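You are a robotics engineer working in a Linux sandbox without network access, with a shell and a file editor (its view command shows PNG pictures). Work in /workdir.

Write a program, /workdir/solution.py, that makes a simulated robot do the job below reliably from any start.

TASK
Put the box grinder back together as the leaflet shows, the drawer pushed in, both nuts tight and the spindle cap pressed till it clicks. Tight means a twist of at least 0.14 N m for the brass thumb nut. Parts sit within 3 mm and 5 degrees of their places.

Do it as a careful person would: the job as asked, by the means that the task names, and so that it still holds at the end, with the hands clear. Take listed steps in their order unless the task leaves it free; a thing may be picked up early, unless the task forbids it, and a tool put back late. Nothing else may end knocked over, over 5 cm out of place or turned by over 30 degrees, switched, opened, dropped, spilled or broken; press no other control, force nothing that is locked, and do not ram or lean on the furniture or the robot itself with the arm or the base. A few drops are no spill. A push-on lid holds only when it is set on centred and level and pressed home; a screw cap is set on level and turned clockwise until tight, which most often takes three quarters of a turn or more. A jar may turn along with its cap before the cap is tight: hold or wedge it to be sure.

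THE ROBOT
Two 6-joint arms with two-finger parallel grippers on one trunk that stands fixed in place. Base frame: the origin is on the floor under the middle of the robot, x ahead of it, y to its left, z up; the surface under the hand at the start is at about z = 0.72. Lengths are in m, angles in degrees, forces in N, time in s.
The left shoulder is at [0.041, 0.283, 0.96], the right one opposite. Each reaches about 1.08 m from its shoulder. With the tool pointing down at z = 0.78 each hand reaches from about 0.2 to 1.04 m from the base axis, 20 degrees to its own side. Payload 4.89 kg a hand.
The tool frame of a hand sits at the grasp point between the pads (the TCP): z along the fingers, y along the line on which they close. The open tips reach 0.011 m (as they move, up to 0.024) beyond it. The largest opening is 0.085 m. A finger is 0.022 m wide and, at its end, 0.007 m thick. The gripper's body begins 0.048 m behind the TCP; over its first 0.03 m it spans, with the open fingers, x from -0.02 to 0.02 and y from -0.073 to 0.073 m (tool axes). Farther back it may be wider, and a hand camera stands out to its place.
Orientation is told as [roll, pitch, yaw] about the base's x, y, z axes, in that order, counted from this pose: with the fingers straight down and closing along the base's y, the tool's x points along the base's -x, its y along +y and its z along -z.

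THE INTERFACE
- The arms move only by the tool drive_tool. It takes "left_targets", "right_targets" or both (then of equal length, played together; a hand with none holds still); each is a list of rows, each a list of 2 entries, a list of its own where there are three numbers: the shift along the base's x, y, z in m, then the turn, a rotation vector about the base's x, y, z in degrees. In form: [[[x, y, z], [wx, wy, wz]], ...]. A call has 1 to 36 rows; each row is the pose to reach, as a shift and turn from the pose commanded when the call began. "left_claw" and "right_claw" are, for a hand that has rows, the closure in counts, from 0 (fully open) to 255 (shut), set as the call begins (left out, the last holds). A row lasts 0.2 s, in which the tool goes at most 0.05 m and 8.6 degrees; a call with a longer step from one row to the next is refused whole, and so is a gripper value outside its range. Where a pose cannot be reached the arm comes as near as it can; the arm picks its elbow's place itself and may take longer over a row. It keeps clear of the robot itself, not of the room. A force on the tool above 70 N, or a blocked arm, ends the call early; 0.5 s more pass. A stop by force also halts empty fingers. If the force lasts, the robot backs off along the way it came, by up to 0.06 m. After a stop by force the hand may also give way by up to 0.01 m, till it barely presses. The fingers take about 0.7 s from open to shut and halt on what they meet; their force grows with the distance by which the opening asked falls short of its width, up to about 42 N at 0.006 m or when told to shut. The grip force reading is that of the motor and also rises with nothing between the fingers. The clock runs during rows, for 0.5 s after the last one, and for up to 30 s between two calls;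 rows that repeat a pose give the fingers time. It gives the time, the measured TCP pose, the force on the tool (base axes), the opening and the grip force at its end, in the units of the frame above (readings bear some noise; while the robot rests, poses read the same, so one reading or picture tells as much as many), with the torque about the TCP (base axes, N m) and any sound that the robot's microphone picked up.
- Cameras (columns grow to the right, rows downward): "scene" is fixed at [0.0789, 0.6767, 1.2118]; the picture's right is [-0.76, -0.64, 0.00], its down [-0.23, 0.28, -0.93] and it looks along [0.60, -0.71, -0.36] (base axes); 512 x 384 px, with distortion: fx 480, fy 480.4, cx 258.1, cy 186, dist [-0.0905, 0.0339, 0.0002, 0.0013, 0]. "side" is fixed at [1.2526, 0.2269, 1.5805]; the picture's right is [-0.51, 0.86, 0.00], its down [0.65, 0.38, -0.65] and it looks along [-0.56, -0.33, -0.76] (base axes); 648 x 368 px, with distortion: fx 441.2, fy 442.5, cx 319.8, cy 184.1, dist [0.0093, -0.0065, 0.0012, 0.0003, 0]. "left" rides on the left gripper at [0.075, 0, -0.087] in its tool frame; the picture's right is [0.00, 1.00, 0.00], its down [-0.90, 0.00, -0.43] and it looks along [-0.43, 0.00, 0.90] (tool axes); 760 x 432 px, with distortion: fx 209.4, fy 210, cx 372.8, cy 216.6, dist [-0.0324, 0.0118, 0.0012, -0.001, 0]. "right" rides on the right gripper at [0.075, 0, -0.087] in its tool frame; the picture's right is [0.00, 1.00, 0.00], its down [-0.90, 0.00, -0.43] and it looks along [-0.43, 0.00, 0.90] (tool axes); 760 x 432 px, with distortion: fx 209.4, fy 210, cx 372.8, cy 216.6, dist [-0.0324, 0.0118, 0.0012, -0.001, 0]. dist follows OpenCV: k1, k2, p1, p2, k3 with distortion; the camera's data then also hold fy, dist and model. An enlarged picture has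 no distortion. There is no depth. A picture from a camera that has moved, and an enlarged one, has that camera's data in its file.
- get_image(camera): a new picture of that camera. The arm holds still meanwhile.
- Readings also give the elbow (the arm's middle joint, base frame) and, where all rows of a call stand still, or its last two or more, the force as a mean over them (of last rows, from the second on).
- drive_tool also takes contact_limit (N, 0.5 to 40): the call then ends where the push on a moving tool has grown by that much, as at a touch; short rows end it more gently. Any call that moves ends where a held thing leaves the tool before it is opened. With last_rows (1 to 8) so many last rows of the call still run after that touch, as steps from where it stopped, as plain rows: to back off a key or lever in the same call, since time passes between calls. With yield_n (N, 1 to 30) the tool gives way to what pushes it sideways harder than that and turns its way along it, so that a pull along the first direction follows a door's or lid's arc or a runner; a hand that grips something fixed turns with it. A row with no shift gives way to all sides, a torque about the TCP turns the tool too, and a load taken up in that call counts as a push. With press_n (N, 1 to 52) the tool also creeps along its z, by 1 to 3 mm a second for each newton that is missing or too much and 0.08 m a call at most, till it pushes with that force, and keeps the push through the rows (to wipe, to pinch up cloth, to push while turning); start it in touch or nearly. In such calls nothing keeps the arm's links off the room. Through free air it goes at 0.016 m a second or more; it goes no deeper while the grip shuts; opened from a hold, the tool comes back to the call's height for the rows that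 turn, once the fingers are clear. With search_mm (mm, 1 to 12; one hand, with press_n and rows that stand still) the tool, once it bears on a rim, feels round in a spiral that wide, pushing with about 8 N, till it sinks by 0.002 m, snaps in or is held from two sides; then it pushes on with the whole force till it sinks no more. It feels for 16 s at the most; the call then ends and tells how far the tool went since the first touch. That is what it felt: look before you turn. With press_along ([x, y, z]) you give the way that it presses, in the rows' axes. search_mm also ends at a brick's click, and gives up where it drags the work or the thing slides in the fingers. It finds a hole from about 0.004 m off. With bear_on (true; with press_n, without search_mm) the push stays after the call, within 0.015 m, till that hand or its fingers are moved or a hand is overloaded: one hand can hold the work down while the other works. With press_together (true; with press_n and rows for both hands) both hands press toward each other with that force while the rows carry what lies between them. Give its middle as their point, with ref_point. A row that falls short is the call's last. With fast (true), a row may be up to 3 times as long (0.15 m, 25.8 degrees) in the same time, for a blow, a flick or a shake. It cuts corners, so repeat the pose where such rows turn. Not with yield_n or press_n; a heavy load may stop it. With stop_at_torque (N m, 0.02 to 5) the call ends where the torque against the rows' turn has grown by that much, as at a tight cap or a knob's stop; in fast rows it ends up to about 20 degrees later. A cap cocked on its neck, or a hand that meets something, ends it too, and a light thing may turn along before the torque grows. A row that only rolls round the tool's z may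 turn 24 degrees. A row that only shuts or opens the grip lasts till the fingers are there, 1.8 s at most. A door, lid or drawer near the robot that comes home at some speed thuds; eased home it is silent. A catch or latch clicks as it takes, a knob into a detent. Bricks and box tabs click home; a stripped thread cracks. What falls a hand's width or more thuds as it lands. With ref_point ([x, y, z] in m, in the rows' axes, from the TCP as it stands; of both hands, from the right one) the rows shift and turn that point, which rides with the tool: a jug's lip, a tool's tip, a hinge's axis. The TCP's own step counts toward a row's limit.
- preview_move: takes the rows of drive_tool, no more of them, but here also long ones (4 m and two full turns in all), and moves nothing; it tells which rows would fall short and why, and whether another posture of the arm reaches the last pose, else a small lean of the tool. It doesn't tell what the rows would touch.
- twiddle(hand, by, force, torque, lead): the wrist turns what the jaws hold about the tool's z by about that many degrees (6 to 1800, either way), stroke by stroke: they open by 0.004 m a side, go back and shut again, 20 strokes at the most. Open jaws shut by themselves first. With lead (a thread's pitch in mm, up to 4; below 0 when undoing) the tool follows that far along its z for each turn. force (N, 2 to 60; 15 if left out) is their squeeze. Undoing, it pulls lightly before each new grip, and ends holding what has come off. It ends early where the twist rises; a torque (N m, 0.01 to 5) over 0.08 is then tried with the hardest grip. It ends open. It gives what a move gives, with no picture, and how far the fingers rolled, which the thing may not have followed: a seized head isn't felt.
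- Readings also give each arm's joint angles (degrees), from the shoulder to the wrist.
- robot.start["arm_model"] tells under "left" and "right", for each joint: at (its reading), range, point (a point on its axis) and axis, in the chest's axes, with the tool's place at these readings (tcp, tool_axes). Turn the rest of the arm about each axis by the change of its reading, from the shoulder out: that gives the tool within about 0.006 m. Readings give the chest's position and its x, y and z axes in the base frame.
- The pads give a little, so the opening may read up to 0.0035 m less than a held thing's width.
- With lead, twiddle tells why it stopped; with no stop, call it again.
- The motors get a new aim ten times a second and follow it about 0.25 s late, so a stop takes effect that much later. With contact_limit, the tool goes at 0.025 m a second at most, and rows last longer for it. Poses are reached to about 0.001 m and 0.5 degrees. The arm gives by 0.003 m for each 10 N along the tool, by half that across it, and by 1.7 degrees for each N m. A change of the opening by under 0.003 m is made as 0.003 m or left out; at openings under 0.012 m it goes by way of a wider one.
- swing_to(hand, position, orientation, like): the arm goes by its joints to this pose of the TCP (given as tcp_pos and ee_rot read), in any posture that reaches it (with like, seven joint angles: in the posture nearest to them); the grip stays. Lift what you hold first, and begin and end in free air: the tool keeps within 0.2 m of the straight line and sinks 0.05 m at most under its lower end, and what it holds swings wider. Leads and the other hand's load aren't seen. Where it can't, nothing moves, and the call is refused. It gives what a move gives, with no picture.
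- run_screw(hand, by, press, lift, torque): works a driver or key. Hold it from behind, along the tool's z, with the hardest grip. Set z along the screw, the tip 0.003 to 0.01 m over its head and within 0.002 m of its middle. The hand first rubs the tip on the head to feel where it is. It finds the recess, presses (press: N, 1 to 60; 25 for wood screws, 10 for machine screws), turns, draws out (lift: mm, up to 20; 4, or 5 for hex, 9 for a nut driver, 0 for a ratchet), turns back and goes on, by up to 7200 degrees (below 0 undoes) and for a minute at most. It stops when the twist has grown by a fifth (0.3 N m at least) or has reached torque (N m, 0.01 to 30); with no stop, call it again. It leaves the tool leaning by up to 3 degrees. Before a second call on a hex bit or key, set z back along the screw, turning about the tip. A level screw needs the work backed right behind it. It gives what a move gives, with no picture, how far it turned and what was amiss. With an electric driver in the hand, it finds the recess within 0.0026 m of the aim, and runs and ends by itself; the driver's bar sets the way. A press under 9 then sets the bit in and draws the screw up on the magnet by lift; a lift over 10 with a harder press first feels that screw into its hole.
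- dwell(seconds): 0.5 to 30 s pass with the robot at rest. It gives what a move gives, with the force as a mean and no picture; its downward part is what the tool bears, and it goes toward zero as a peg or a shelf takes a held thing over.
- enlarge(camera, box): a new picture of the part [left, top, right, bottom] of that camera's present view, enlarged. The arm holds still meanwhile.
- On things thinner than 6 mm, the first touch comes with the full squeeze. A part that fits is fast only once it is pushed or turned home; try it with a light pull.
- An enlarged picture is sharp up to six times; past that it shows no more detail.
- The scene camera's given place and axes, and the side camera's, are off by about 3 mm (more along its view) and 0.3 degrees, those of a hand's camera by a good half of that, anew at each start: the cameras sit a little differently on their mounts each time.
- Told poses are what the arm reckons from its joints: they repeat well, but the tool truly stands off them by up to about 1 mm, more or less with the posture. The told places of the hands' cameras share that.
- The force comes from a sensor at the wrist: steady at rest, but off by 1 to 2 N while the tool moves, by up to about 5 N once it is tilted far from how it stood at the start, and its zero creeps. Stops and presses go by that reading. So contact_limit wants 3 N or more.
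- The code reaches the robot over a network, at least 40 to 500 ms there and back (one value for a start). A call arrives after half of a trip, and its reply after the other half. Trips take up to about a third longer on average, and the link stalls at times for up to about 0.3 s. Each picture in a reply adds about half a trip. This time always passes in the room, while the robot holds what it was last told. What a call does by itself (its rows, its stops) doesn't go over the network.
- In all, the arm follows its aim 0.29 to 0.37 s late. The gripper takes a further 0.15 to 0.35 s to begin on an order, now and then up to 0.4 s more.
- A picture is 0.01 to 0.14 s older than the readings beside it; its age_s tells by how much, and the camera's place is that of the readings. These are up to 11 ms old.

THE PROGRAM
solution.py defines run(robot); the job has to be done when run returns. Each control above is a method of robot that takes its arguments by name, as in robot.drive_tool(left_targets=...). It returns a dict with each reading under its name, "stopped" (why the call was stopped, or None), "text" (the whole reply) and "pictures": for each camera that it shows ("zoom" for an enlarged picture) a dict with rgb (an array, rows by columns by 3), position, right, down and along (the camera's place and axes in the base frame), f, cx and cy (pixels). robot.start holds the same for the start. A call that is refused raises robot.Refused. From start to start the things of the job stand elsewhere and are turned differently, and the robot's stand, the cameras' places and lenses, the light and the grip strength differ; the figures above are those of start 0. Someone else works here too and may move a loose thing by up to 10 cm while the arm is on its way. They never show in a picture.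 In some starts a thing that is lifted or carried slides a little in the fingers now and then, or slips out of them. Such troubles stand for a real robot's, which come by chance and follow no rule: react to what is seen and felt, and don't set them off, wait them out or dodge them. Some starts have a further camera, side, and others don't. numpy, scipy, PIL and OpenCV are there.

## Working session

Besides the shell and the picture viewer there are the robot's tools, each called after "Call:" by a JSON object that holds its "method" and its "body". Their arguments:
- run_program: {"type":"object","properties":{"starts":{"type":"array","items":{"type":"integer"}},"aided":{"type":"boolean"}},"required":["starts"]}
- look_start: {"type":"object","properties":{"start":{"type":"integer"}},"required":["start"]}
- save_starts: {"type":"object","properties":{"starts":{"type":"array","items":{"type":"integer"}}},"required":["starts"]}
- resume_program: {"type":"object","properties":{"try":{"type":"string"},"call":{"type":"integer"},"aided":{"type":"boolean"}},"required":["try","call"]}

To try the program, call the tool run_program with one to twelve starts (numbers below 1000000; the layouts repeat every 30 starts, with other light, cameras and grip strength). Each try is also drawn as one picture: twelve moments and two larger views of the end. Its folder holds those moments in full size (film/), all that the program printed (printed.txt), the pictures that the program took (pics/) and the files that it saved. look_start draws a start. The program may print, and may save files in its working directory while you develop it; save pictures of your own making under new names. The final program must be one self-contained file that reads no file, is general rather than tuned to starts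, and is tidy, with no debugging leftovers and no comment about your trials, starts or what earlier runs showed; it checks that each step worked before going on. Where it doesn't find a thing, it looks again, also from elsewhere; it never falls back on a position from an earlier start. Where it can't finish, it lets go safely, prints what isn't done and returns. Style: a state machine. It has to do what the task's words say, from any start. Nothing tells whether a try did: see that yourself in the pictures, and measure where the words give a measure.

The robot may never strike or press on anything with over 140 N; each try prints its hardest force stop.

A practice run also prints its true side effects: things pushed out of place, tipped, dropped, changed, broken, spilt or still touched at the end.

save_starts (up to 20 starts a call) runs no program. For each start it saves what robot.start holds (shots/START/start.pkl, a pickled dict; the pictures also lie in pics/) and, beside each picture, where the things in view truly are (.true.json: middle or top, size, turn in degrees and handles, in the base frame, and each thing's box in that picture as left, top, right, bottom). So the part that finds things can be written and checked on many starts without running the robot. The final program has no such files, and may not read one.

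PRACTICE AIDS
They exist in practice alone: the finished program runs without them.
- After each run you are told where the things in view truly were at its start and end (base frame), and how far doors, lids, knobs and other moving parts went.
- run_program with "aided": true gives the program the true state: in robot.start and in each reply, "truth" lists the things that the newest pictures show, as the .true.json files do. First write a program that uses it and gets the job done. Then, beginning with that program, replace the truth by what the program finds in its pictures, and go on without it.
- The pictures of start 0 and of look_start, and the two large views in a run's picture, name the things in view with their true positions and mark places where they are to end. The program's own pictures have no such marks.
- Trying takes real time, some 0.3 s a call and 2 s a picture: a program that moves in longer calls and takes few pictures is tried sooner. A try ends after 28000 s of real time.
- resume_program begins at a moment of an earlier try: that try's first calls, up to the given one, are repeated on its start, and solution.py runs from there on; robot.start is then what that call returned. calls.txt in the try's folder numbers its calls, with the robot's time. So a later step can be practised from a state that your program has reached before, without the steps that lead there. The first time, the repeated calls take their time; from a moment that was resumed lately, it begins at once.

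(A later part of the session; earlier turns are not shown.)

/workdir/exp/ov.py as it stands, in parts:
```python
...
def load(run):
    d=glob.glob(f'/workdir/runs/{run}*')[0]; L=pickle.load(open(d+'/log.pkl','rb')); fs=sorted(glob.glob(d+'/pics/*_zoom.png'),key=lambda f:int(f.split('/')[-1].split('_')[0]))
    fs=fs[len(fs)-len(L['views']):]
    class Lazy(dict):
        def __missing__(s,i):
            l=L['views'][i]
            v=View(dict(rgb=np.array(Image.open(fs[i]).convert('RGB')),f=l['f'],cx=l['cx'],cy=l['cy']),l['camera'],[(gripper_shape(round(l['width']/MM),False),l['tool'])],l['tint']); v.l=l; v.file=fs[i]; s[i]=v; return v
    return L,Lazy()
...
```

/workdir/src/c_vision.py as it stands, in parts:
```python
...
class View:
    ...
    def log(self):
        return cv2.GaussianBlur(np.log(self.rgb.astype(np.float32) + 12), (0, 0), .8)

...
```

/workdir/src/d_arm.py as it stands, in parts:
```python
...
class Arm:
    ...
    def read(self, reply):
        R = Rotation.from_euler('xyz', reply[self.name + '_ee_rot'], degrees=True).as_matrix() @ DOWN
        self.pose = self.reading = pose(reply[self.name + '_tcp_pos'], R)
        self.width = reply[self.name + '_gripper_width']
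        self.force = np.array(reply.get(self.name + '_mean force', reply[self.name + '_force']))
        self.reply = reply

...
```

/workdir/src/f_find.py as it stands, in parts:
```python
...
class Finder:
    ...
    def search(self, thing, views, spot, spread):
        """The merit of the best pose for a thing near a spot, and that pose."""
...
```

Call:
{"method": "run_program", "body": {"starts": [90,92,94,95,97,98,99,102,109,113,115], "aided": true}}

```text
start 90: the program ran to its end; ended at 1400 s after 653 calls; force stops 0; side effects: none; picture: runs/031_start90/film.png
truly, at the start (base frame, m): grinder box middle [0.677, -0.042, 0.775], turned -23.0 degrees; grounds drawer middle [0.554, -0.185, 0.749], turned -88.0 degrees; burr ring middle [0.555, 0.205, 0.735], turned -66.0 degrees; burr spindle middle [0.878, -0.105, 0.764], turned 62.0 degrees; grinder hopper middle [0.775, 0.275, 0.751], turned 0.0 degrees; grinder crank middle [0.873, -0.304, 0.732], turned 73.0 degrees; brass thumb nut middle [0.672, -0.263, 0.736], turned -78.0 degrees; brass thumb nut middle [0.677, -0.199, 0.736], turned 132.0 degrees; spindle cap middle [0.784, -0.273, 0.737], turned 165.0 degrees; blue shorts middle [0.826, 0.484, 0.752], its own corners (two of the hem, then the upper outer ends) [[0.813, 0.437, 0.721], [0.939, 0.449, 0.721], [0.944, 0.558, 0.726], [0.813, 0.583, 0.723]], the middle of its top edge [0.903, 0.508, 0.721], 18% lying open; sandwich press switch middle [0.62, -0.709, 0.928], turned to -7.0 degrees (shut -7.0, open 7.0); grey work board middle [0.715, 0.03, 0.73], turned -90.0 degrees
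truly, at the end (base frame, m): grinder box middle [0.661, -0.044, 0.775], turned -38.0 degrees; grounds drawer middle [0.647, -0.061, 0.761], turned -38.0 degrees; burr ring middle [0.661, -0.044, 0.807], turned -39.0 degrees; burr spindle middle [0.661, -0.044, 0.831], turned 64.0 degrees; grinder hopper middle [0.661, -0.044, 0.829], turned 6.0 degrees; grinder crank middle [0.447, 0.046, 0.729], turned 23.0 degrees; brass thumb nut middle [0.594, -0.052, 0.818], turned -74.0 degrees; brass thumb nut middle [0.729, -0.036, 0.818], turned 141.0 degrees; spindle cap middle [0.784, -0.273, 0.737], turned 165.0 degrees; sandwich press switch middle [0.62, -0.709, 0.928], turned to -7.0 degrees (shut -7.0, open 7.0)
truly, parts that move: sandwich press switch turns from -7 (shut) to 7 (open) degrees: -7 at the start, -7 to -7 on the way, -7 at the end; sandwich press plate turns from 0 (shut) to 100 (open) degrees: -0 at the start, -0 to -0 on the way, -0 at the end; kitchen scale tare button slides from 0 (shut) to 2 (open) mm: -0 at the start, -0 to -0 on the way, -0 at the end
carry: the crank has slipped out of the fingers
not done: crank, cap, the turn of the crank

start 92: the program ran to its end; ended at 966 s after 444 calls; force stops 0; side effects: none; picture: runs/031_start92/film.png
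truly, at the start (base frame, m): grinder box middle [0.773, 0.013, 0.775], turned 173.0 degrees; grounds drawer middle [0.725, -0.219, 0.751], turned 168.0 degrees; burr ring middle [0.631, 0.083, 0.739], turned -99.0 degrees; burr spindle middle [0.942, -0.16, 0.764], turned 156.0 degrees; grinder hopper middle [0.825, 0.175, 0.751], turned 0.0 degrees; grinder crank middle [0.871, -0.351, 0.744], turned -106.0 degrees; brass thumb nut middle [0.66, -0.357, 0.736], turned 65.0 degrees; brass thumb nut middle [0.733, -0.387, 0.73], turned 156.0 degrees; spindle cap middle [0.802, -0.36, 0.737], turned 143.0 degrees; grey work board middle [0.765, -0.07, 0.73], turned -90.0 degrees
truly, at the end (base frame, m): grinder box middle [0.772, 0.004, 0.775], turned -67.0 degrees; grounds drawer middle [0.751, -0.004, 0.761], turned -67.0 degrees; burr ring middle [0.772, 0.004, 0.807], turned -68.0 degrees; burr spindle middle [0.771, 0.004, 0.832], turned -157.0 degrees; grinder hopper middle [0.771, 0.005, 0.829], turned -23.0 degrees; grinder crank middle [0.786, -0.03, 0.865], turned -67.0 degrees; brass thumb nut middle [0.709, 0.03, 0.818], turned 85.0 degrees; brass thumb nut middle [0.835, -0.022, 0.818], turned -96.0 degrees; spindle cap middle [0.771, 0.004, 0.874], turned -159.0 degrees
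truly, parts that move: sandwich press switch turns from -7 (shut) to 7 (open) degrees: -7 at the start, -7 to -7 on the way, -7 at the end
the grinder is together

start 94: the program ran to its end; ended at 929 s after 449 calls; force stops 0; side effects: none; picture: runs/031_start94/film.png
truly, at the start (base frame, m): grinder box middle [0.764, -0.006, 0.775], turned -2.0 degrees; grounds drawer middle [0.666, -0.162, 0.751], turned -114.0 degrees; burr ring middle [0.674, 0.227, 0.739], turned 108.0 degrees; burr spindle middle [0.936, 0.028, 0.772], turned 43.0 degrees; grinder hopper middle [0.875, 0.175, 0.751], turned 0.0 degrees; grinder crank middle [0.83, -0.4, 0.735], turned -159.0 degrees; brass thumb nut middle [0.743, -0.398, 0.731], turned 7.0 degrees; brass thumb nut middle [0.924, -0.389, 0.728], turned 2.0 degrees; spindle cap middle [0.897, -0.293, 0.737], turned -118.0 degrees
truly, at the end (base frame, m): grinder box middle [0.764, -0.006, 0.775], turned -3.0 degrees; grounds drawer middle [0.763, -0.028, 0.761], turned -3.0 degrees; burr ring middle [0.763, -0.006, 0.807], turned 177.0 degrees; burr spindle middle [0.764, -0.006, 0.832], turned -4.0 degrees; grinder hopper middle [0.764, -0.006, 0.829], turned 42.0 degrees; grinder crank middle [0.801, -0.009, 0.865], turned -4.0 degrees; brass thumb nut middle [0.814, 0.04, 0.818], turned -105.0 degrees; brass thumb nut middle [0.713, -0.052, 0.818], turned 10.0 degrees; spindle cap middle [0.764, -0.006, 0.874], turned -134.0 degrees
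truly, parts that move: sandwich press switch turns from -7 (shut) to 7 (open) degrees: -7 at the start, -7 to -7 on the way, -7 at the end; kitchen scale tare button slides from 0 (shut) to 2 (open) mm: -0 at the start, -0 to -0 on the way, -0 at the end
insert: the ring has slid in the fingers
the grinder is together

start 95: the program ran to its end; ended at 875 s after 397 calls; force stops 0; side effects: none; picture: runs/031_start95/film.png
truly, at the start (base frame, m): grinder box middle [0.822, 0.108, 0.775], turned 145.0 degrees; grounds drawer middle [0.75, -0.065, 0.751], turned -88.0 degrees; burr ring middle [0.718, 0.273, 0.739], turned 77.0 degrees; burr spindle middle [1.028, 0.078, 0.728], turned 92.0 degrees; grinder hopper middle [0.861, 0.328, 0.751], turned 2.0 degrees; grinder crank middle [0.832, -0.245, 0.742], turned 89.0 degrees; brass thumb nut middle [0.933, -0.178, 0.736], turned 36.0 degrees; brass thumb nut middle [0.732, -0.205, 0.736], turned -19.0 degrees; spindle cap middle [0.892, -0.211, 0.737], turned 120.0 degrees; grey work board middle [0.808, 0.081, 0.73], turned -88.0 degrees; sandwich press switch middle [0.72, -0.659, 0.928], turned to -7.0 degrees (shut -7.0, open 7.0)
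truly, at the end (base frame, m): grinder box middle [0.734, 0.108, 0.775], turned -95.0 degrees; grounds drawer middle [0.712, 0.111, 0.761], turned -95.0 degrees; burr ring middle [0.734, 0.109, 0.807], turned 85.0 degrees; burr spindle middle [0.734, 0.109, 0.832], turned -95.0 degrees; grinder hopper middle [0.734, 0.109, 0.829], turned -50.0 degrees; grinder crank middle [0.731, 0.072, 0.865], turned -95.0 degrees; brass thumb nut middle [0.778, 0.056, 0.818], turned 27.0 degrees; brass thumb nut middle [0.691, 0.161, 0.818], turned -30.0 degrees; spindle cap middle [0.734, 0.109, 0.874], turned -162.0 degrees; sandwich press switch middle [0.72, -0.659, 0.928], turned to -7.0 degrees (shut -7.0, open 7.0)
truly, parts that move: sandwich press switch turns from -7 (shut) to 7 (open) degrees: -7 at the start, -7 to -7 on the way, -7 at the end; sandwich press plate turns from 0 (shut) to 100 (open) degrees: -0 at the start, -0 to -0 on the way, -0 at the end; kitchen scale tare button slides from 0 (shut) to 2 (open) mm: -0 at the start, -0 to -0 on the way, -0 at the end
the grinder is together

start 97: the program ran to its end; ended at 876 s after 389 calls; force stops 0; side effects: none; picture: runs/031_start97/film.png
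truly, at the start (base frame, m): grinder box middle [0.779, -0.006, 0.775], turned -180.0 degrees; grounds drawer middle [0.654, -0.21, 0.75], turned 13.0 degrees; burr ring middle [0.725, 0.208, 0.739], turned -163.0 degrees; burr spindle middle [0.94, 0.008, 0.772], turned 54.0 degrees; grinder hopper middle [0.858, 0.185, 0.751], turned 2.0 degrees; grinder crank middle [0.91, -0.312, 0.744], turned 52.0 degrees; brass thumb nut middle [0.719, -0.425, 0.727], turned -48.0 degrees; brass thumb nut middle [0.817, -0.431, 0.727], turned 79.0 degrees; spindle cap middle [0.912, -0.406, 0.728], turned -135.0 degrees
truly, at the end (base frame, m): grinder box middle [0.779, -0.006, 0.775], turned -135.0 degrees; grounds drawer middle [0.763, 0.011, 0.761], turned -135.0 degrees; burr ring middle [0.778, -0.006, 0.807], turned -135.0 degrees; burr spindle middle [0.779, -0.006, 0.832], turned 44.0 degrees; grinder hopper middle [0.779, -0.006, 0.829], turned -91.0 degrees; grinder crank middle [0.752, -0.032, 0.865], turned -136.0 degrees; brass thumb nut middle [0.778, -0.074, 0.818], turned -30.0 degrees; brass thumb nut middle [0.779, 0.062, 0.818], turned 110.0 degrees; spindle cap middle [0.779, -0.006, 0.874], turned -111.0 degrees
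truly, parts that move: sandwich press switch turns from -7 (shut) to 7 (open) degrees: -7 at the start, -7 to -7 on the way, -7 at the end; kitchen scale tare button slides from 0 (shut) to 2 (open) mm: -0 at the start, -0 to -0 on the way, -0 at the end
the grinder is together

start 98: the program ran to its end; ended at 831 s after 403 calls; force stops 0; side effects: none; picture: runs/031_start98/film.png
truly, at the start (base frame, m): grinder box middle [0.855, -0.14, 0.775], turned 109.0 degrees; grounds drawer middle [0.712, -0.301, 0.751], turned 53.0 degrees; burr ring middle [0.836, -0.009, 0.739], turned -23.0 degrees; burr spindle middle [1.044, -0.228, 0.764], turned 137.0 degrees; grinder hopper middle [0.925, 0.125, 0.751], turned 0.0 degrees; grinder crank middle [0.842, -0.476, 0.735], turned -164.0 degrees; brass thumb nut middle [0.869, -0.417, 0.736], turned -107.0 degrees; brass thumb nut middle [0.814, -0.412, 0.736], turned 64.0 degrees; spindle cap middle [0.917, -0.351, 0.737], turned -54.0 degrees
truly, at the end (base frame, m): grinder box middle [0.646, -0.118, 0.766], turned 94.0 degrees; grounds drawer middle [0.668, -0.116, 0.752], turned 94.0 degrees; burr ring middle [0.646, -0.118, 0.798], turned -86.0 degrees; burr spindle middle [0.646, -0.118, 0.823], turned 95.0 degrees; grinder hopper middle [0.646, -0.118, 0.82], turned -40.0 degrees; grinder crank middle [0.643, -0.08, 0.856], turned 95.0 degrees; brass thumb nut middle [0.698, -0.162, 0.809], turned -87.0 degrees; brass thumb nut middle [0.594, -0.074, 0.809], turned 81.0 degrees; spindle cap middle [0.646, -0.118, 0.865], turned -83.0 degrees
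truly, parts that move: sandwich press switch turns from -7 (shut) to 7 (open) degrees: -7 at the start, -7 to -7 on the way, -7 at the end; sandwich press plate turns from 0 (shut) to 100 (open) degrees: -0 at the start, -0 to -0 on the way, -0 at the end
pick: the hopper is no longer where it was
the grinder is together

start 99: the program ran to its end; ended at 738 s after 376 calls; force stops 0; side effects: none; picture: runs/031_start99/film.png
truly, at the start (base frame, m): grinder box middle [0.755, 0.007, 0.775], turned 76.0 degrees; grounds drawer middle [0.691, -0.228, 0.751], turned -169.0 degrees; burr ring middle [0.628, -0.101, 0.739], turned -169.0 degrees; burr spindle middle [0.942, 0.062, 0.764], turned 81.0 degrees; grinder hopper middle [0.825, 0.175, 0.751], turned 0.0 degrees; grinder crank middle [0.883, -0.297, 0.744], turned -90.0 degrees; brass thumb nut middle [0.747, -0.432, 0.727], turned -48.0 degrees; brass thumb nut middle [0.722, -0.368, 0.736], turned 35.0 degrees; spindle cap middle [0.84, -0.352, 0.737], turned -25.0 degrees
truly, at the end (base frame, m): grinder box middle [0.739, -0.008, 0.775], turned 61.0 degrees; grounds drawer middle [0.759, -0.018, 0.761], turned 61.0 degrees; burr ring middle [0.739, -0.008, 0.807], turned -118.0 degrees; burr spindle middle [0.739, -0.008, 0.832], turned 59.0 degrees; grinder hopper middle [0.739, -0.008, 0.829], turned -74.0 degrees; grinder crank middle [0.758, 0.025, 0.865], turned 60.0 degrees; brass thumb nut middle [0.758, -0.073, 0.818], turned -8.0 degrees; brass thumb nut middle [0.72, 0.057, 0.818], turned 86.0 degrees; spindle cap middle [0.739, -0.007, 0.874], turned -5.0 degrees
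truly, parts that move: sandwich press switch turns from -7 (shut) to 7 (open) degrees: -7 at the start, -7 to -7 on the way, -7 at the end; kitchen scale tare button slides from 0 (shut) to 2 (open) mm: -0 at the start, -0 to -0 on the way, -0 at the end; sandwich press plate turns from 0 (shut) to 100 (open) degrees: -0 at the start, -0 to -0 on the way, -0 at the end
the grinder is together

start 102: the program ran to its end; ended at 1133 s after 615 calls; force stops 0; side effects: none; picture: runs/031_start102/film.png
truly, at the start (base frame, m): grinder box middle [0.766, 0.152, 0.775], turned -89.0 degrees; grounds drawer middle [0.681, -0.027, 0.751], turned 82.0 degrees; burr ring middle [0.642, 0.132, 0.739], turned -78.0 degrees; burr spindle middle [0.97, 0.219, 0.728], turned 110.0 degrees; grinder hopper middle [0.825, 0.325, 0.751], turned 0.0 degrees; grinder crank middle [0.764, -0.282, 0.735], turned 12.0 degrees; brass thumb nut middle [0.635, -0.218, 0.736], turned 176.0 degrees; brass thumb nut middle [0.868, -0.224, 0.736], turned -68.0 degrees; spindle cap middle [0.809, -0.202, 0.737], turned 5.0 degrees
truly, at the end (base frame, m): grinder box middle [0.515, 0.097, 0.766], turned -74.0 degrees; grounds drawer middle [0.494, 0.091, 0.752], turned -74.0 degrees; burr ring middle [0.515, 0.097, 0.798], turned -75.0 degrees; burr spindle middle [0.515, 0.097, 0.823], turned -164.0 degrees; grinder hopper middle [0.515, 0.097, 0.82], turned -29.0 degrees; grinder crank middle [0.525, 0.06, 0.856], turned -74.0 degrees; brass thumb nut middle [0.574, 0.064, 0.809], turned -169.0 degrees; brass thumb nut middle [0.456, 0.13, 0.809], turned -72.0 degrees; spindle cap middle [0.515, 0.096, 0.865], turned -158.0 degrees; sandwich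 press switch middle [0.67, -0.659, 0.928], turned to -7.0 degrees (shut -7.0, open 7.0)
truly, parts that move: sandwich press switch turns from -7 (shut) to 7 (open) degrees: -7 at the start, -7 to -7 on the way, -7 at the end; sandwich press plate turns from 0 (shut) to 100 (open) degrees: -0 at the start, -0 to -0 on the way, -0 at the end; kitchen scale tare button slides from 0 (shut) to 2 (open) mm: -0 at the start, -0 to -0 on the way, -0 at the end
insert: the drawer has slid in the fingers
insert: the hopper has slid in the fingers
carry: the second nut has slipped out of the fingers
insert: the second nut has slid in the fingers
carry: the crank has slipped out of the fingers
carry: the crank has slipped out of the fingers
pick: the crank has slipped out of the fingers
carry: the cap has slipped out of the fingers
the grinder is together

start 109: the program ran to its end; ended at 1078 s after 447 calls; force stops 0; side effects: none; picture: runs/031_start109/film.png
truly, at the start (base frame, m): grinder box middle [0.788, 0.036, 0.775], turned 122.0 degrees; grounds drawer middle [0.702, -0.115, 0.751], turned -90.0 degrees; burr ring middle [0.614, 0.044, 0.738], turned 10.0 degrees; burr spindle middle [0.985, 0.037, 0.728], turned -86.0 degrees; grinder hopper middle [0.825, 0.275, 0.751], turned 0.0 degrees; grinder crank middle [0.65, -0.198, 0.744], turned 2.0 degrees; brass thumb nut middle [0.686, -0.253, 0.736], turned 123.0 degrees; brass thumb nut middle [0.872, -0.216, 0.736], turned 29.0 degrees; spindle cap middle [0.827, -0.298, 0.729], turned 12.0 degrees; sandwich press switch middle [0.67, -0.709, 0.928], turned to -7.0 degrees (shut -7.0, open 7.0); grey work board middle [0.765, 0.03, 0.73], turned -90.0 degrees
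truly, at the end (base frame, m): grinder box middle [0.694, 0.153, 0.775], turned -103.0 degrees; grounds drawer middle [0.672, 0.159, 0.761], turned -103.0 degrees; burr ring middle [0.694, 0.153, 0.807], turned 77.0 degrees; burr spindle middle [0.694, 0.153, 0.832], turned 78.0 degrees; grinder hopper middle [0.695, 0.153, 0.829], turned -57.0 degrees; grinder crank middle [0.686, 0.116, 0.865], turned -102.0 degrees; brass thumb nut middle [0.658, 0.211, 0.818], turned 167.0 degrees; brass thumb nut middle [0.73, 0.096, 0.818], turned 12.0 degrees; spindle cap middle [0.695, 0.153, 0.874], turned 166.0 degrees; sandwich press switch middle [0.67, -0.709, 0.928], turned to -7.0 degrees (shut -7.0, open 7.0)
truly, parts that move: sandwich press switch turns from -7 (shut) to 7 (open) degrees: -7 at the start, -7 to -7 on the way, -7 at the end; sandwich press plate turns from 0 (shut) to 100 (open) degrees: -0 at the start, -0 to -0 on the way, -0 at the end
the grinder is together

start 113: the program ran to its end; ended at 978 s after 484 calls; force stops 0; side effects: none; picture: runs/031_start113/film.png
truly, at the start (base frame, m): grinder box middle [0.774, -0.117, 0.775], turned -55.0 degrees; grounds drawer middle [0.61, -0.27, 0.75], turned -78.0 degrees; burr ring middle [0.642, -0.044, 0.739], turned 123.0 degrees; burr spindle middle [0.746, 0.053, 0.772], turned -48.0 degrees; grinder hopper middle [0.825, 0.175, 0.751], turned 0.0 degrees; grinder crank middle [0.88, -0.403, 0.741], turned 101.0 degrees; brass thumb nut middle [0.706, -0.345, 0.736], turned -23.0 degrees; brass thumb nut middle [0.926, -0.297, 0.731], turned 91.0 degrees; spindle cap middle [0.797, -0.405, 0.728], turned -13.0 degrees; grey work board middle [0.765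, -0.07, 0.73], turned -90.0 degrees
truly, at the end (base frame, m): grinder box middle [0.77, -0.071, 0.775], turned -11.0 degrees; grounds drawer middle [0.766, -0.093, 0.761], turned -11.0 degrees; burr ring middle [0.77, -0.07, 0.807], turned 169.0 degrees; burr spindle middle [0.77, -0.071, 0.832], turned -102.0 degrees; grinder hopper middle [0.769, -0.071, 0.829], turned 34.0 degrees; grinder crank middle [0.806, -0.079, 0.865], turned -12.0 degrees; brass thumb nut middle [0.826, -0.032, 0.818], turned -13.0 degrees; brass thumb nut middle [0.713, -0.109, 0.818], turned -147.0 degrees; spindle cap middle [0.77, -0.071, 0.874], turned 172.0 degrees
truly, parts that move: sandwich press switch turns from -7 (shut) to 7 (open) degrees: -7 at the start, -7 to -7 on the way, -7 at the end; kitchen scale tare button slides from 0 (shut) to 2 (open) mm: -0 at the start, -0 to -0 on the way, -0 at the end
pick: the cap is no longer where it was
the grinder is together

start 115: the program ran to its end; ended at 807 s after 429 calls; force stops 0; side effects: none; picture: runs/031_start115/film.png
truly, at the start (base frame, m): grinder box middle [0.798, -0.068, 0.775], turned -91.0 degrees; grounds drawer middle [0.753, -0.212, 0.751], turned -91.0 degrees; burr ring middle [0.678, -0.003, 0.739], turned 17.0 degrees; burr spindle middle [0.893, -0.041, 0.772], turned 34.0 degrees; grinder hopper middle [0.883, 0.175, 0.751], turned -1.0 degrees; grinder crank middle [0.728, -0.29, 0.744], turned 165.0 degrees; brass thumb nut middle [0.812, -0.363, 0.736], turned 122.0 degrees; brass thumb nut middle [0.703, -0.356, 0.736], turned -27.0 degrees; spindle cap middle [0.857, -0.407, 0.728], turned 160.0 degrees; sandwich press switch middle [0.72, -0.809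, 0.928], turned to -7.0 degrees (shut -7.0, open 7.0)
truly, at the end (base frame, m): grinder box middle [0.577, -0.124, 0.766], turned -106.0 degrees; grounds drawer middle [0.556, -0.117, 0.752], turned -106.0 degrees; burr ring middle [0.577, -0.123, 0.798], turned 74.0 degrees; burr spindle middle [0.577, -0.124, 0.823], turned 74.0 degrees; grinder hopper middle [0.577, -0.123, 0.82], turned -61.0 degrees; grinder crank middle [0.566, -0.16, 0.856], turned -106.0 degrees; brass thumb nut middle [0.544, -0.064, 0.809], turned 112.0 degrees; brass thumb nut middle [0.61, -0.183, 0.809], turned -40.0 degrees; spindle cap middle [0.576, -0.124, 0.865], turned 151.0 degrees
truly, parts that move: sandwich press switch turns from -7 (shut) to 7 (open) degrees: -7 at the start, -7 to -7 on the way, -7 at the end
pick: the drawer is no longer where it was
the grinder is together
```

```bash
cd /workdir && awk '/## choose second nut/{c++} c>=1{print}' runs/031_start90/log.txt | grep -v stroke | cut -c1-200 | tail -95; for s in 90 92 94 95 97 98 99 102 109 113 115; do grep -h "END" runs/031_start$s/log.txt | sed 's/.*END//' | tr '\n' ';' | cut -c1-400; echo; done
```

```text
[1038s c504 v168]   refit box True 0.9 d[ 0.15 -0.47 -0.15] r[-0.04 -0.   -0.3 ]
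[1038s c504 v168]   refit spindle True 0.85 (-0.6 0.3 58.3 y-167.5 t0.6)
[1050s c509 v170]   search crank 1.16 (409.9 29.7 735.2 y23.8 t167.3)
[1050s c509 v170] ## pick crank
[1050s c509 v170]   pick right 1052 c4.1 lean 165 tilt 2 (409.9 29.7 735.2 y23.8 t167.3)
[1076s c512 v171]   refit crank True 0.92 d[0.58 0.54 0.29] r[0.02 0.03 0.11]
[1083s c516 v171] ## carry crank
[1083s c517 v172]   grip crank [0.92, 0.6, 0.93] d[-0.16 -0.05  0.47] r[-0.1  -0.51  0.09] w18.0
[1083s c517 v172]   place rest (411.0 30.3 736.1 y23.8 t166.9) c0.0
[1085s c518 v172] ## set_down crank
[1085s c519 v173]   grip crank [0.93, 0.69, 0.94] d[-0.18  0.02  0.28] r[-0.06 -0.29  0.17] w18.0
[1093s c523 v173] ## choose crank
[1096s c526 v175]   refit box True 0.92 d[-0.09  0.07  0.01] r[ 0.01 -0.01  0.26]
[1098s c529 v177]   refit box True 0.89 d[-0.4  -0.1   0.13] r[ 0.   -0.04 -0.4 ]
[1098s c529 v177]   refit spindle True 0.82 (-0.3 0.8 58.6 y-167.9 t0.5)
[1109s c534 v179]   search crank 1.07 (410.6 29.5 734.6 y23.5 t167.0)
[1109s c534 v179] ## pick crank
[1109s c534 v179]   pick right 1052 c4.1 lean 165 tilt 2 (410.6 29.5 734.6 y23.5 t167.0)
[1135s c537 v180]   refit crank True 0.92 d[0.57 0.63 0.24] r[ 0.07  0.02 -0.  ]
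[1142s c541 v180] ## carry crank
[1142s c542 v181]   grip crank [0.95, 0.65, 0.95] d[-0.16 -0.02  0.25] r[-0.06 -0.3   0.11] w18.0
[1142s c542 v181]   place rest (411.0 30.3 735.9 y23.7 t166.7) c0.0
[1144s c543 v181] ## set_down crank
[1144s c544 v182]   grip crank [0.95, 0.67, 0.95] d[-0.09  0.01  0.14] r[-0.   -0.12  0.11] w18.0
[1152s c548 v182] ## choose crank
[1155s c551 v184]   refit box True 0.83 d[0.09 0.26 0.08] r[-0.02  0.05  0.35]
[1157s c554 v186]   refit box True 0.88 d[ 0.47  0.19 -0.12] r[-0.02  0.01 -0.26]
[1157s c554 v186]   refit spindle True 0.86 (-0.6 -0.1 58.6 y-168.0 t0.6)
[1168s c559 v188]   search crank 1.13 (410.7 29.4 734.9 y23.7 t167.0)
[1168s c559 v188] ## pick crank
[1168s c559 v188]   pick right 1052 c4.1 lean 165 tilt 2 (410.7 29.4 734.9 y23.7 t167.0)
[1196s c562 v189]   refit crank True 0.92 d[0.46 0.96 0.28] r[-0.02  0.04  0.01]
[1202s c566 v189] ## carry crank
[1202s c567 v190]   grip crank [0.95, 0.53, 0.95] d[ 0.1  -0.03  0.38] r[-0.16 -0.36  0.26] w18.0
[1202s c567 v190]   place rest (410.9 30.3 735.9 y23.6 t166.7) c0.0
[1204s c568 v190] ## set_down crank
[1204s c569 v191]   grip crank [0.95, 0.66, 0.95] d[-0.07  0.01  0.1 ] r[-0.04 -0.05  0.07] w18.0
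[1210s c571 v191]     drive_tool {'contact_limit': 3} | stopped in row 8 (right hand): touch
[1213s c573 v191] ## choose crank
[1216s c576 v193]   refit box True 0.85 d[-0.54 -0.13  0.18] r[0.04 0.03 0.3 ]
[1218s c579 v195]   refit box True 0.9 d[ 0.37 -0.28 -0.05] r[-0.03 -0.   -0.27]
[1218s c579 v195]   refit spindle True 0.88 (-0.6 0.1 58.3 y-167.1 t0.5)
[1230s c584 v197]   search crank 1.17 (410.0 29.8 735.2 y23.6 t167.2)
[1230s c584 v197] ## pick crank
[1230s c584 v197]   pick right 1052 c4.1 lean 165 tilt 2 (410.0 29.8 735.2 y23.6 t167.2)
[1257s c587 v198]   refit crank True 0.91 d[0.5  0.73 0.34] r[0.01 0.03 0.08]
[1263s c591 v198] ## carry crank
[1263s c592 v199]   grip crank [0.91, 0.48, 0.91] d[ 0.34 -0.04  0.52] r[-0.15 -0.57  0.31] w18.0
[1263s c592 v199]   place rest (410.9 30.5 736.0 y23.5 t166.8) c0.0
[1266s c593 v199] ## set_down crank
[1266s c594 v200]   grip crank [0.91, 0.66, 0.91] d[-0.03 -0.    0.08] r[ 0.03 -0.09  0.06] w18.0
[1271s c596 v200]     drive_tool {'contact_limit': 3} | stopped in row 7 (right hand): touch
[1274s c598 v200] ## choose crank
[1277s c601 v202]   refit box True 0.93 d[0.16 0.33 0.04] r[-0.02  0.03  0.15]
[1279s c604 v204]   refit box True 0.9 d[-0.42 -0.46  0.05] r[-0.01 -0.07 -0.25]
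[1279s c604 v204]   refit spindle True 0.81 (-0.3 0.7 58.2 y-78.1 t0.5)
[1290s c609 v206]   search crank 1.06 (410.4 29.4 734.7 y23.5 t167.0)
[1290s c609 v206] ## pick crank
[1290s c609 v206]   pick right 1052 c4.1 lean 165 tilt 2 (410.4 29.4 734.7 y23.5 t167.0)
[1317s c612 v207]   refit crank True 0.92 d[0.39 0.65 0.4 ] r[-0.02  0.04  0.03]
[1324s c616 v207] ## carry crank
[1324s c617 v208]   grip crank [0.93, 0.6, 0.94] d[ 0.07 -0.05  0.4 ] r[-0.06 -0.41  0.1 ] w18.0
[1324s c617 v208]   place rest (410.9 30.3 735.9 y23.6 t166.6) c0.0
[1326s c618 v208] ## set_down crank
[1326s c619 v209]   grip crank [0.94, 0.68, 0.95] d[-0.1   0.09  0.14] r[ 0.01 -0.07  0.17] w18.0
[1331s c621 v209]     drive_tool {'contact_limit': 3} | stopped in row 8 (right hand): touch
[1334s c623 v209] ## choose crank
[1337s c626 v211]   refit box True 0.83 d[-0.12  0.64  0.02] r[0.   0.06 0.28]
[1339s c629 v213]   refit box True 0.89 d[ 0.53 -0.34 -0.16] r[-0.01  0.   -0.11]
[1339s c629 v213]   refit spindle True 0.82 (-0.7 0.0 58.1 y11.6 t0.5)
[1350s c634 v215]   search crank 1.12 (410.8 29.4 734.9 y23.5 t167.0)
[1350s c634 v215] ## pick crank
[1350s c634 v215]   pick right 1052 c4.1 lean 165 tilt 2 (410.8 29.4 734.9 y23.5 t167.0)
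[1376s c637 v216]   refit crank True 0.92 d[0.33 0.94 0.21] r[-0.03  0.05  0.  ]
[1383s c641 v216] ## carry crank
[1383s c642 v217]   grip crank [0.94, 0.66, 0.95] d[-0.06 -0.02  0.27] r[-0.12 -0.27  0.27] w18.0
[1383s c642 v217]   place rest (410.9 30.4 735.9 y23.5 t166.7) c0.0
[1386s c643 v217] ## set_down crank
[1386s c644 v218]   grip crank [0.96, 0.68, 0.96] d[-0.11 -0.04  0.18] r[-0.1  -0.16  0.14] w18.0
[1390s c646 v218]     drive_tool {'contact_limit': 3} | stopped in row 7 (right hand): touch
[1394s c648 v218] ## choose crank
[1394s c648 v218] ## give_up crank
[1395s c649 v218] ## finish crank
[1399s c651 v218]     get_image {'camera': 'scene'} | taken
[1399s c652 v218]     get_image {'camera': 'left'} | taken
[1399s c653 v218]     get_image {'camera': 'right'} | taken
[1399s c653 v218] END nut [-48. -48.  43.] yaw -36 tilt 0
[1399s c653 v218] END nut [49. 48. 43.] yaw 179 tilt 0
[1399s c653 v218] END ring [ 0.  0. 32.] yaw -1 tilt 0
[1399s c653 v218] END spindle [ 0.  0. 56.] yaw 102 tilt 0
[1399s c653 v218] END crank [-224.  -61.  -46.] yaw 61 tilt 167
[1399s c653 v218] END hopper [ 0.  0. 54.] yaw 44 tilt 0
[1399s c653 v218] END drawer [ -1. -22. -14.] yaw 0 tilt 0
[1399s c653 v218] END cap [ 238. -105.  -38.] yaw -157 tilt 0
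[1399s c653 v218] real 2769 MB 193
 nut [-48. -48.  43.] yaw -36 tilt 0; nut [49. 48. 43.] yaw 179 tilt 0; ring [ 0.  0. 32.] yaw -1 tilt 0; spindle [ 0.  0. 56.] yaw 102 tilt 0; crank [-224.  -61.  -46.] yaw 61 tilt 167; hopper [ 0.  0. 54.] yaw 44 tilt 0; drawer [ -1. -22. -14.] yaw 0 tilt 0; cap [ 238. -105.  -38.] yaw -157 tilt 0;

 nut [-49. -48.  43.] yaw 152 tilt 0; nut [49. 48. 43.] yaw -29 tilt 0; ring [ 0.  0. 32.] yaw -1 tilt 0; spindle [-0. -1. 57.] yaw -90 tilt 0; crank [37. -0. 90.] yaw 0 tilt 2; hopper [-1. -1. 54.] yaw 44 tilt 0; drawer [ -1. -22. -14.] yaw 0 tilt 0; cap [-0. -1. 99.] yaw -92 tilt 0;

 nut [48. 49. 43.] yaw -102 tilt 0; nut [-49. -49.  43.] yaw 13 tilt 0; ring [-1. -0. 32.] yaw -180 tilt 0; spindle [ 0.  0. 57.] yaw -1 tilt 1; crank [37. -1. 90.] yaw -1 tilt 3; hopper [ 0.  0. 54.] yaw 45 tilt 0; drawer [  0. -22. -14.] yaw 0 tilt 0; cap [ 0.  0. 99.] yaw -131 tilt 1;

 nut [48. 48. 43.] yaw 122 tilt 0; nut [-49. -47.  43.] yaw 65 tilt 0; ring [-1. -0. 32.] yaw -180 tilt 0; spindle [-1. -0. 57.] yaw 0 tilt 0; crank [36.  0. 90.] yaw 0 tilt 2; hopper [-1. -0. 54.] yaw 45 tilt 0; drawer [ -1. -22. -14.] yaw 0 tilt 0; cap [-1. -0. 99.] yaw -67 tilt 0;

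 nut [49. 47. 43.] yaw 105 tilt 0; nut [-48. -48.  43.] yaw -115 tilt 0; ring [ 1. -1. 32.] yaw 0 tilt 0; spindle [ 0.  0. 57.] yaw 179 tilt 0; crank [37. -1. 90.] yaw -1 tilt 3; hopper [ 0.  0. 54.] yaw 44 tilt 0; drawer [ -1. -23. -14.] yaw 0 tilt 0; cap [ 0.  0. 99.] yaw 24 tilt 0;

 nut [-48. -49.  43.] yaw 179 tilt 0; nut [48. 49. 43.] yaw -13 tilt 0; ring [ 0.  0. 32.] yaw -180 tilt 0; spindle [ 0.  0. 57.] yaw 1 tilt 1; crank [38.  0. 90.] yaw 1 tilt 3; hopper [ 0.  0. 54.] yaw -134 tilt 0; drawer [  0. -22. -14.] yaw 0 tilt 0; cap [ 0.  0. 99.] yaw -177 tilt 1;

 nut [-48. -48.  43.] yaw -69 tilt 0; nut [48. 48. 43.] yaw 25 tilt 0; ring [ 0.  0. 32.] yaw -179 tilt 0; spindle [ 0.  0. 57.] yaw -2 tilt 0; crank [38. -1. 90.] yaw -1 tilt 3; hopper [ 0.  0. 54.] yaw -135 tilt 0; drawer [  1. -22. -14.] yaw 0 tilt 0; cap [ 1.  0. 99.] yaw -66 tilt 0;

 nut [48. 48. 43.] yaw -95 tilt 0; nut [-48. -48.  43.] yaw 2 tilt 0; ring [ 0.  0. 32.] yaw -1 tilt 0; spindle [ 0.  0. 57.] yaw -90 tilt 1; crank [38. -1. 90.] yaw 0 tilt 3; hopper [ 0.  0. 54.] yaw 45 tilt 0; drawer [ -0. -22. -14.] yaw 0 tilt 0; cap [ 1. -0. 99.] yaw -84 tilt 1;

 nut [-48. -48.  43.] yaw -90 tilt 0; nut [47. 48. 43.] yaw 115 tilt 0; ring [ 0.  0. 32.] yaw -180 tilt 0; spindle [ 0.  0. 57.] yaw -179 tilt 1; crank [38.  1. 90.] yaw 1 tilt 3; hopper [-0.  1. 54.] yaw 46 tilt 0; drawer [ -1. -23. -14.] yaw 0 tilt 0; cap [-0.  1. 99.] yaw -91 tilt 1;

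 nut [48. 49. 43.] yaw -2 tilt 0; nut [-49. -48.  43.] yaw -136 tilt 0; ring [-0.  1. 32.] yaw -180 tilt 0; spindle [ 0.  0. 57.] yaw -91 tilt 0; crank [37. -1. 90.] yaw -1 tilt 3; hopper [-1. -0. 54.] yaw 45 tilt 0; drawer [  0. -22. -14.] yaw 0 tilt 0; cap [ 0.  0. 99.] yaw -177 tilt 0;

 nut [-49. -48.  43.] yaw -142 tilt 0; nut [48. 48. 43.] yaw 66 tilt 0; ring [-1. -0. 32.] yaw -180 tilt 0; spindle [ 0.  0. 57.] yaw -180 tilt 1; crank [38. -1. 90.] yaw 0 tilt 3; hopper [-1. -0. 54.] yaw 45 tilt 0; drawer [ -1. -22. -14.] yaw 0 tilt 0; cap [ 0. -1. 99.] yaw -103 tilt 1;
```

View /workdir/runs/031_start90/film.png

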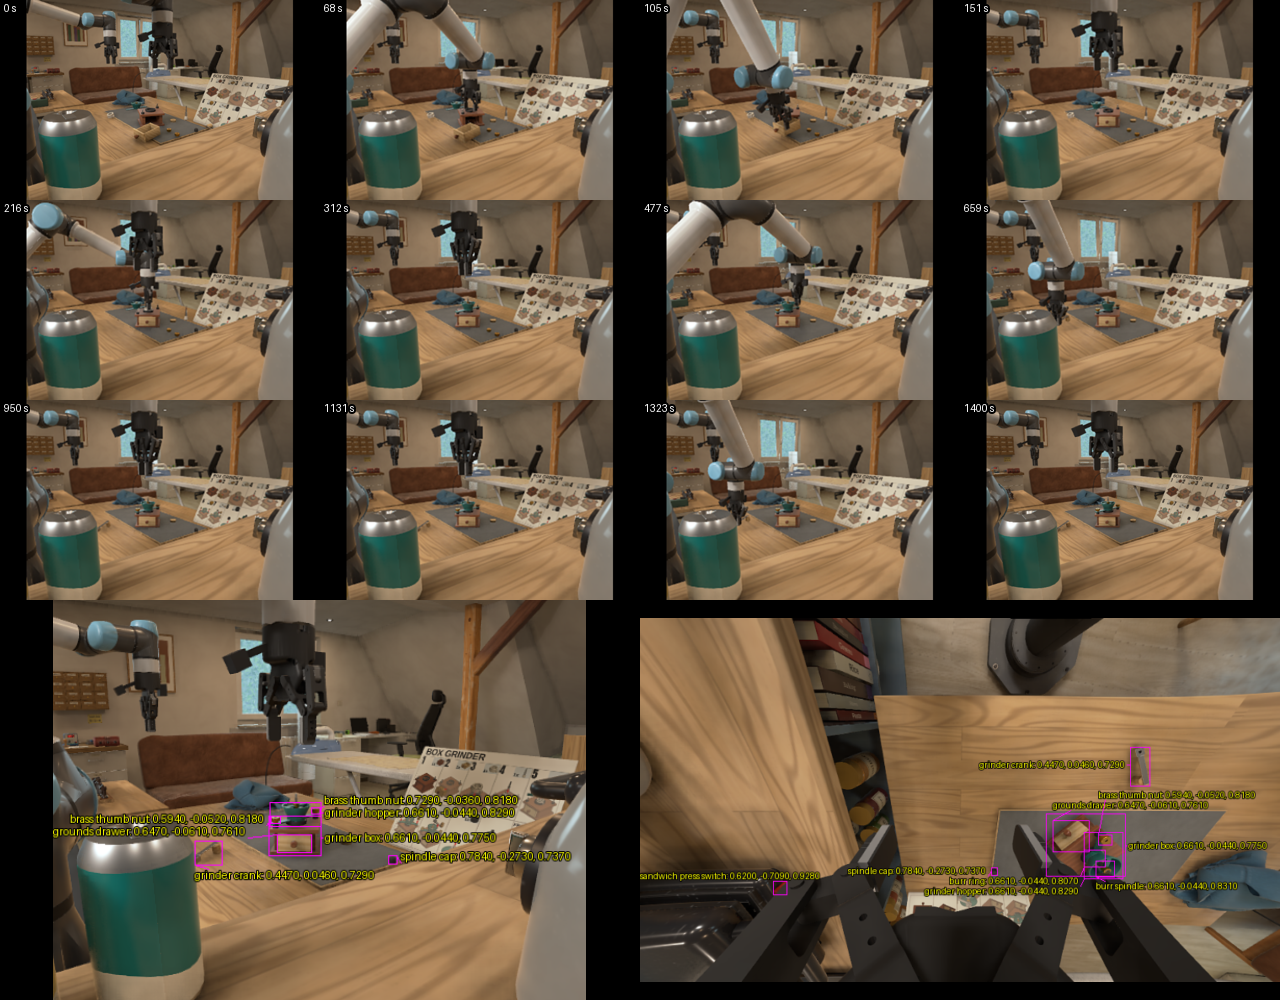

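```bash
cd /workdir && cat > v/slips.py <<'E'
import sys,re,glob,pickle,numpy as np
for r in sys.argv[1:]:
  for d in sorted(glob.glob(f'/workdir/runs/{r}_start*')):
    ls=open(d+'/log.txt').read().splitlines()
    try: D=pickle.load(open(d+'/snap.pkl','rb'))
    except Exception: D={}
    for i,l in enumerate(ls):
        m=re.search(r'c(\d+) v\d+\] !!\s+Trouble the ([\w ]+) has slipped out',l)
        if m:
            n=m[2]; st=[x for x in ls[:i] if '##' in x][-1].split('## ')[1].split()[0]
            S=pickle.loads(D[int(m[1])]) if int(m[1]) in D else None
            at=(S['things'][n][0][:3,3]*1e3).round() if S else None
            box=(S['things']['box'][0][:3,3]*1e3).round() if S else None
            nxt=next((x for x in ls[i:] if re.search(r'\]\s+pick (left|right)',x)),'')
            print(d[-11:],st,n,'at',at,'box',box,'->',nxt[nxt.find('('):])
E
python3 v/slips.py 021 023 027 028 030 031
```

```text
021_start34 carry drawer at None box None -> (664.9 -170.2 728.8 y-112.9 t9.5)
021_start34 pick crank at None box None -> (876.4 -396.4 729.1 y-169.5 t89.9)
021_start37 carry second nut at None box None -> (702.4 -106.4 729.1 y16.5 t0.0)
027_start53 pick drawer at [ 615. -269.  758.] box [770. -68. 730.] -> (608.6 -270.9 727.6 y-78.7 t9.1)
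027_start53 carry drawer at [ 666. -141.  860.] box [770. -68. 730.] -> (672.2 -211.0 729.4 y-38.2 t0.1)
028_start61 carry hopper at [799.   2. 821.] box [ 733. -114.  730.] -> (826.9 73.6 729.0 y23.1 t0.1)
028_start66 pick spindle at [545.   6. 763.] box [764. -47. 730.] -> (536.9 0.3 733.0 y179.8 t96.9)
028_start66 carry hopper at [852.  72. 804.] box [764. -46. 730.] -> (835.2 136.0 729.7 y3.8 t0.1)
028_start66 pick second nut at [ 756. -297.  752.] box [764. -46. 730.] -> (755.5 -296.3 729.7 y1.7 t0.0)
028_start70 pick second nut at [ 763. -490.  750.] box [773. -16. 730.] -> (765.5 -524.5 734.3 y159.0 t179.1)
028_start72 carry hopper at [675. 219. 812.] box [554. 263. 721.] -> (736.3 263.2 729.1 y-27.7 t0.0)
028_start72 carry crank at [564. 131. 878.] box [554. 262. 720.] -> (592.4 24.1 728.2 y-119.5 t89.9)
028_start80 carry spindle at [546. 173. 763.] box [678. -10. 730.] -> (529.5 181.4 733.2 y-176.7 t97.2)
028_start80 carry hopper at [804. 124. 924.] box [678. -10. 730.] -> (828.9 175.0 729.0 y0.0 t0.1)
028_start80 carry crank at [512. 121. 889.] box [676.  -8. 729.] -> (428.3 3.9 728.5 y91.3 t90.6)
030_start81 carry drawer at [676. -62. 834.] box [735. 103. 730.] -> (689.4 -112.4 729.4 y75.9 t0.1)
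030_start81 carry cap at [ 787. -106.  847.] box [736. 104. 729.] -> (814.0 -132.8 729.3 y12.0 t0.1)
030_start82 carry second nut at [ 764. -227.  761.] box [787.  47. 730.] -> (800.1 -329.4 720.4 y-7.7 t0.0)
030_start86 pick drawer at [ 606. -134.  758.] box [686.  36. 729.] -> (607.4 -127.0 728.6 y178.2 t12.9)
31_start102 carry second nut at [ 794. -163.  825.] box [516.  96. 721.] -> (856.4 -211.0 729.4 y9.0 t0.1)
31_start102 carry crank at [596. -45. 913.] box [516.  97. 720.] -> (584.3 -78.7 730.2 y-12.1 t89.8)
31_start102 carry crank at [549.   1. 825.] box [517.  97. 720.] -> (499.4 -36.6 728.9 y-73.5 t90.4)
31_start102 pick crank at [ 487. -108.  750.] box [516.  96. 720.] -> (484.6 -103.1 719.8 y-77.0 t0.1)
31_start102 carry cap at [466.  31. 914.] box [515.  97. 720.] -> (516.0 -4.2 720.3 y71.8 t0.0)
031_start90 carry crank at [ 739. -172.  906.] box [662. -44. 729.] -> (799.4 -201.0 744.4 y84.9 t166.8)
```

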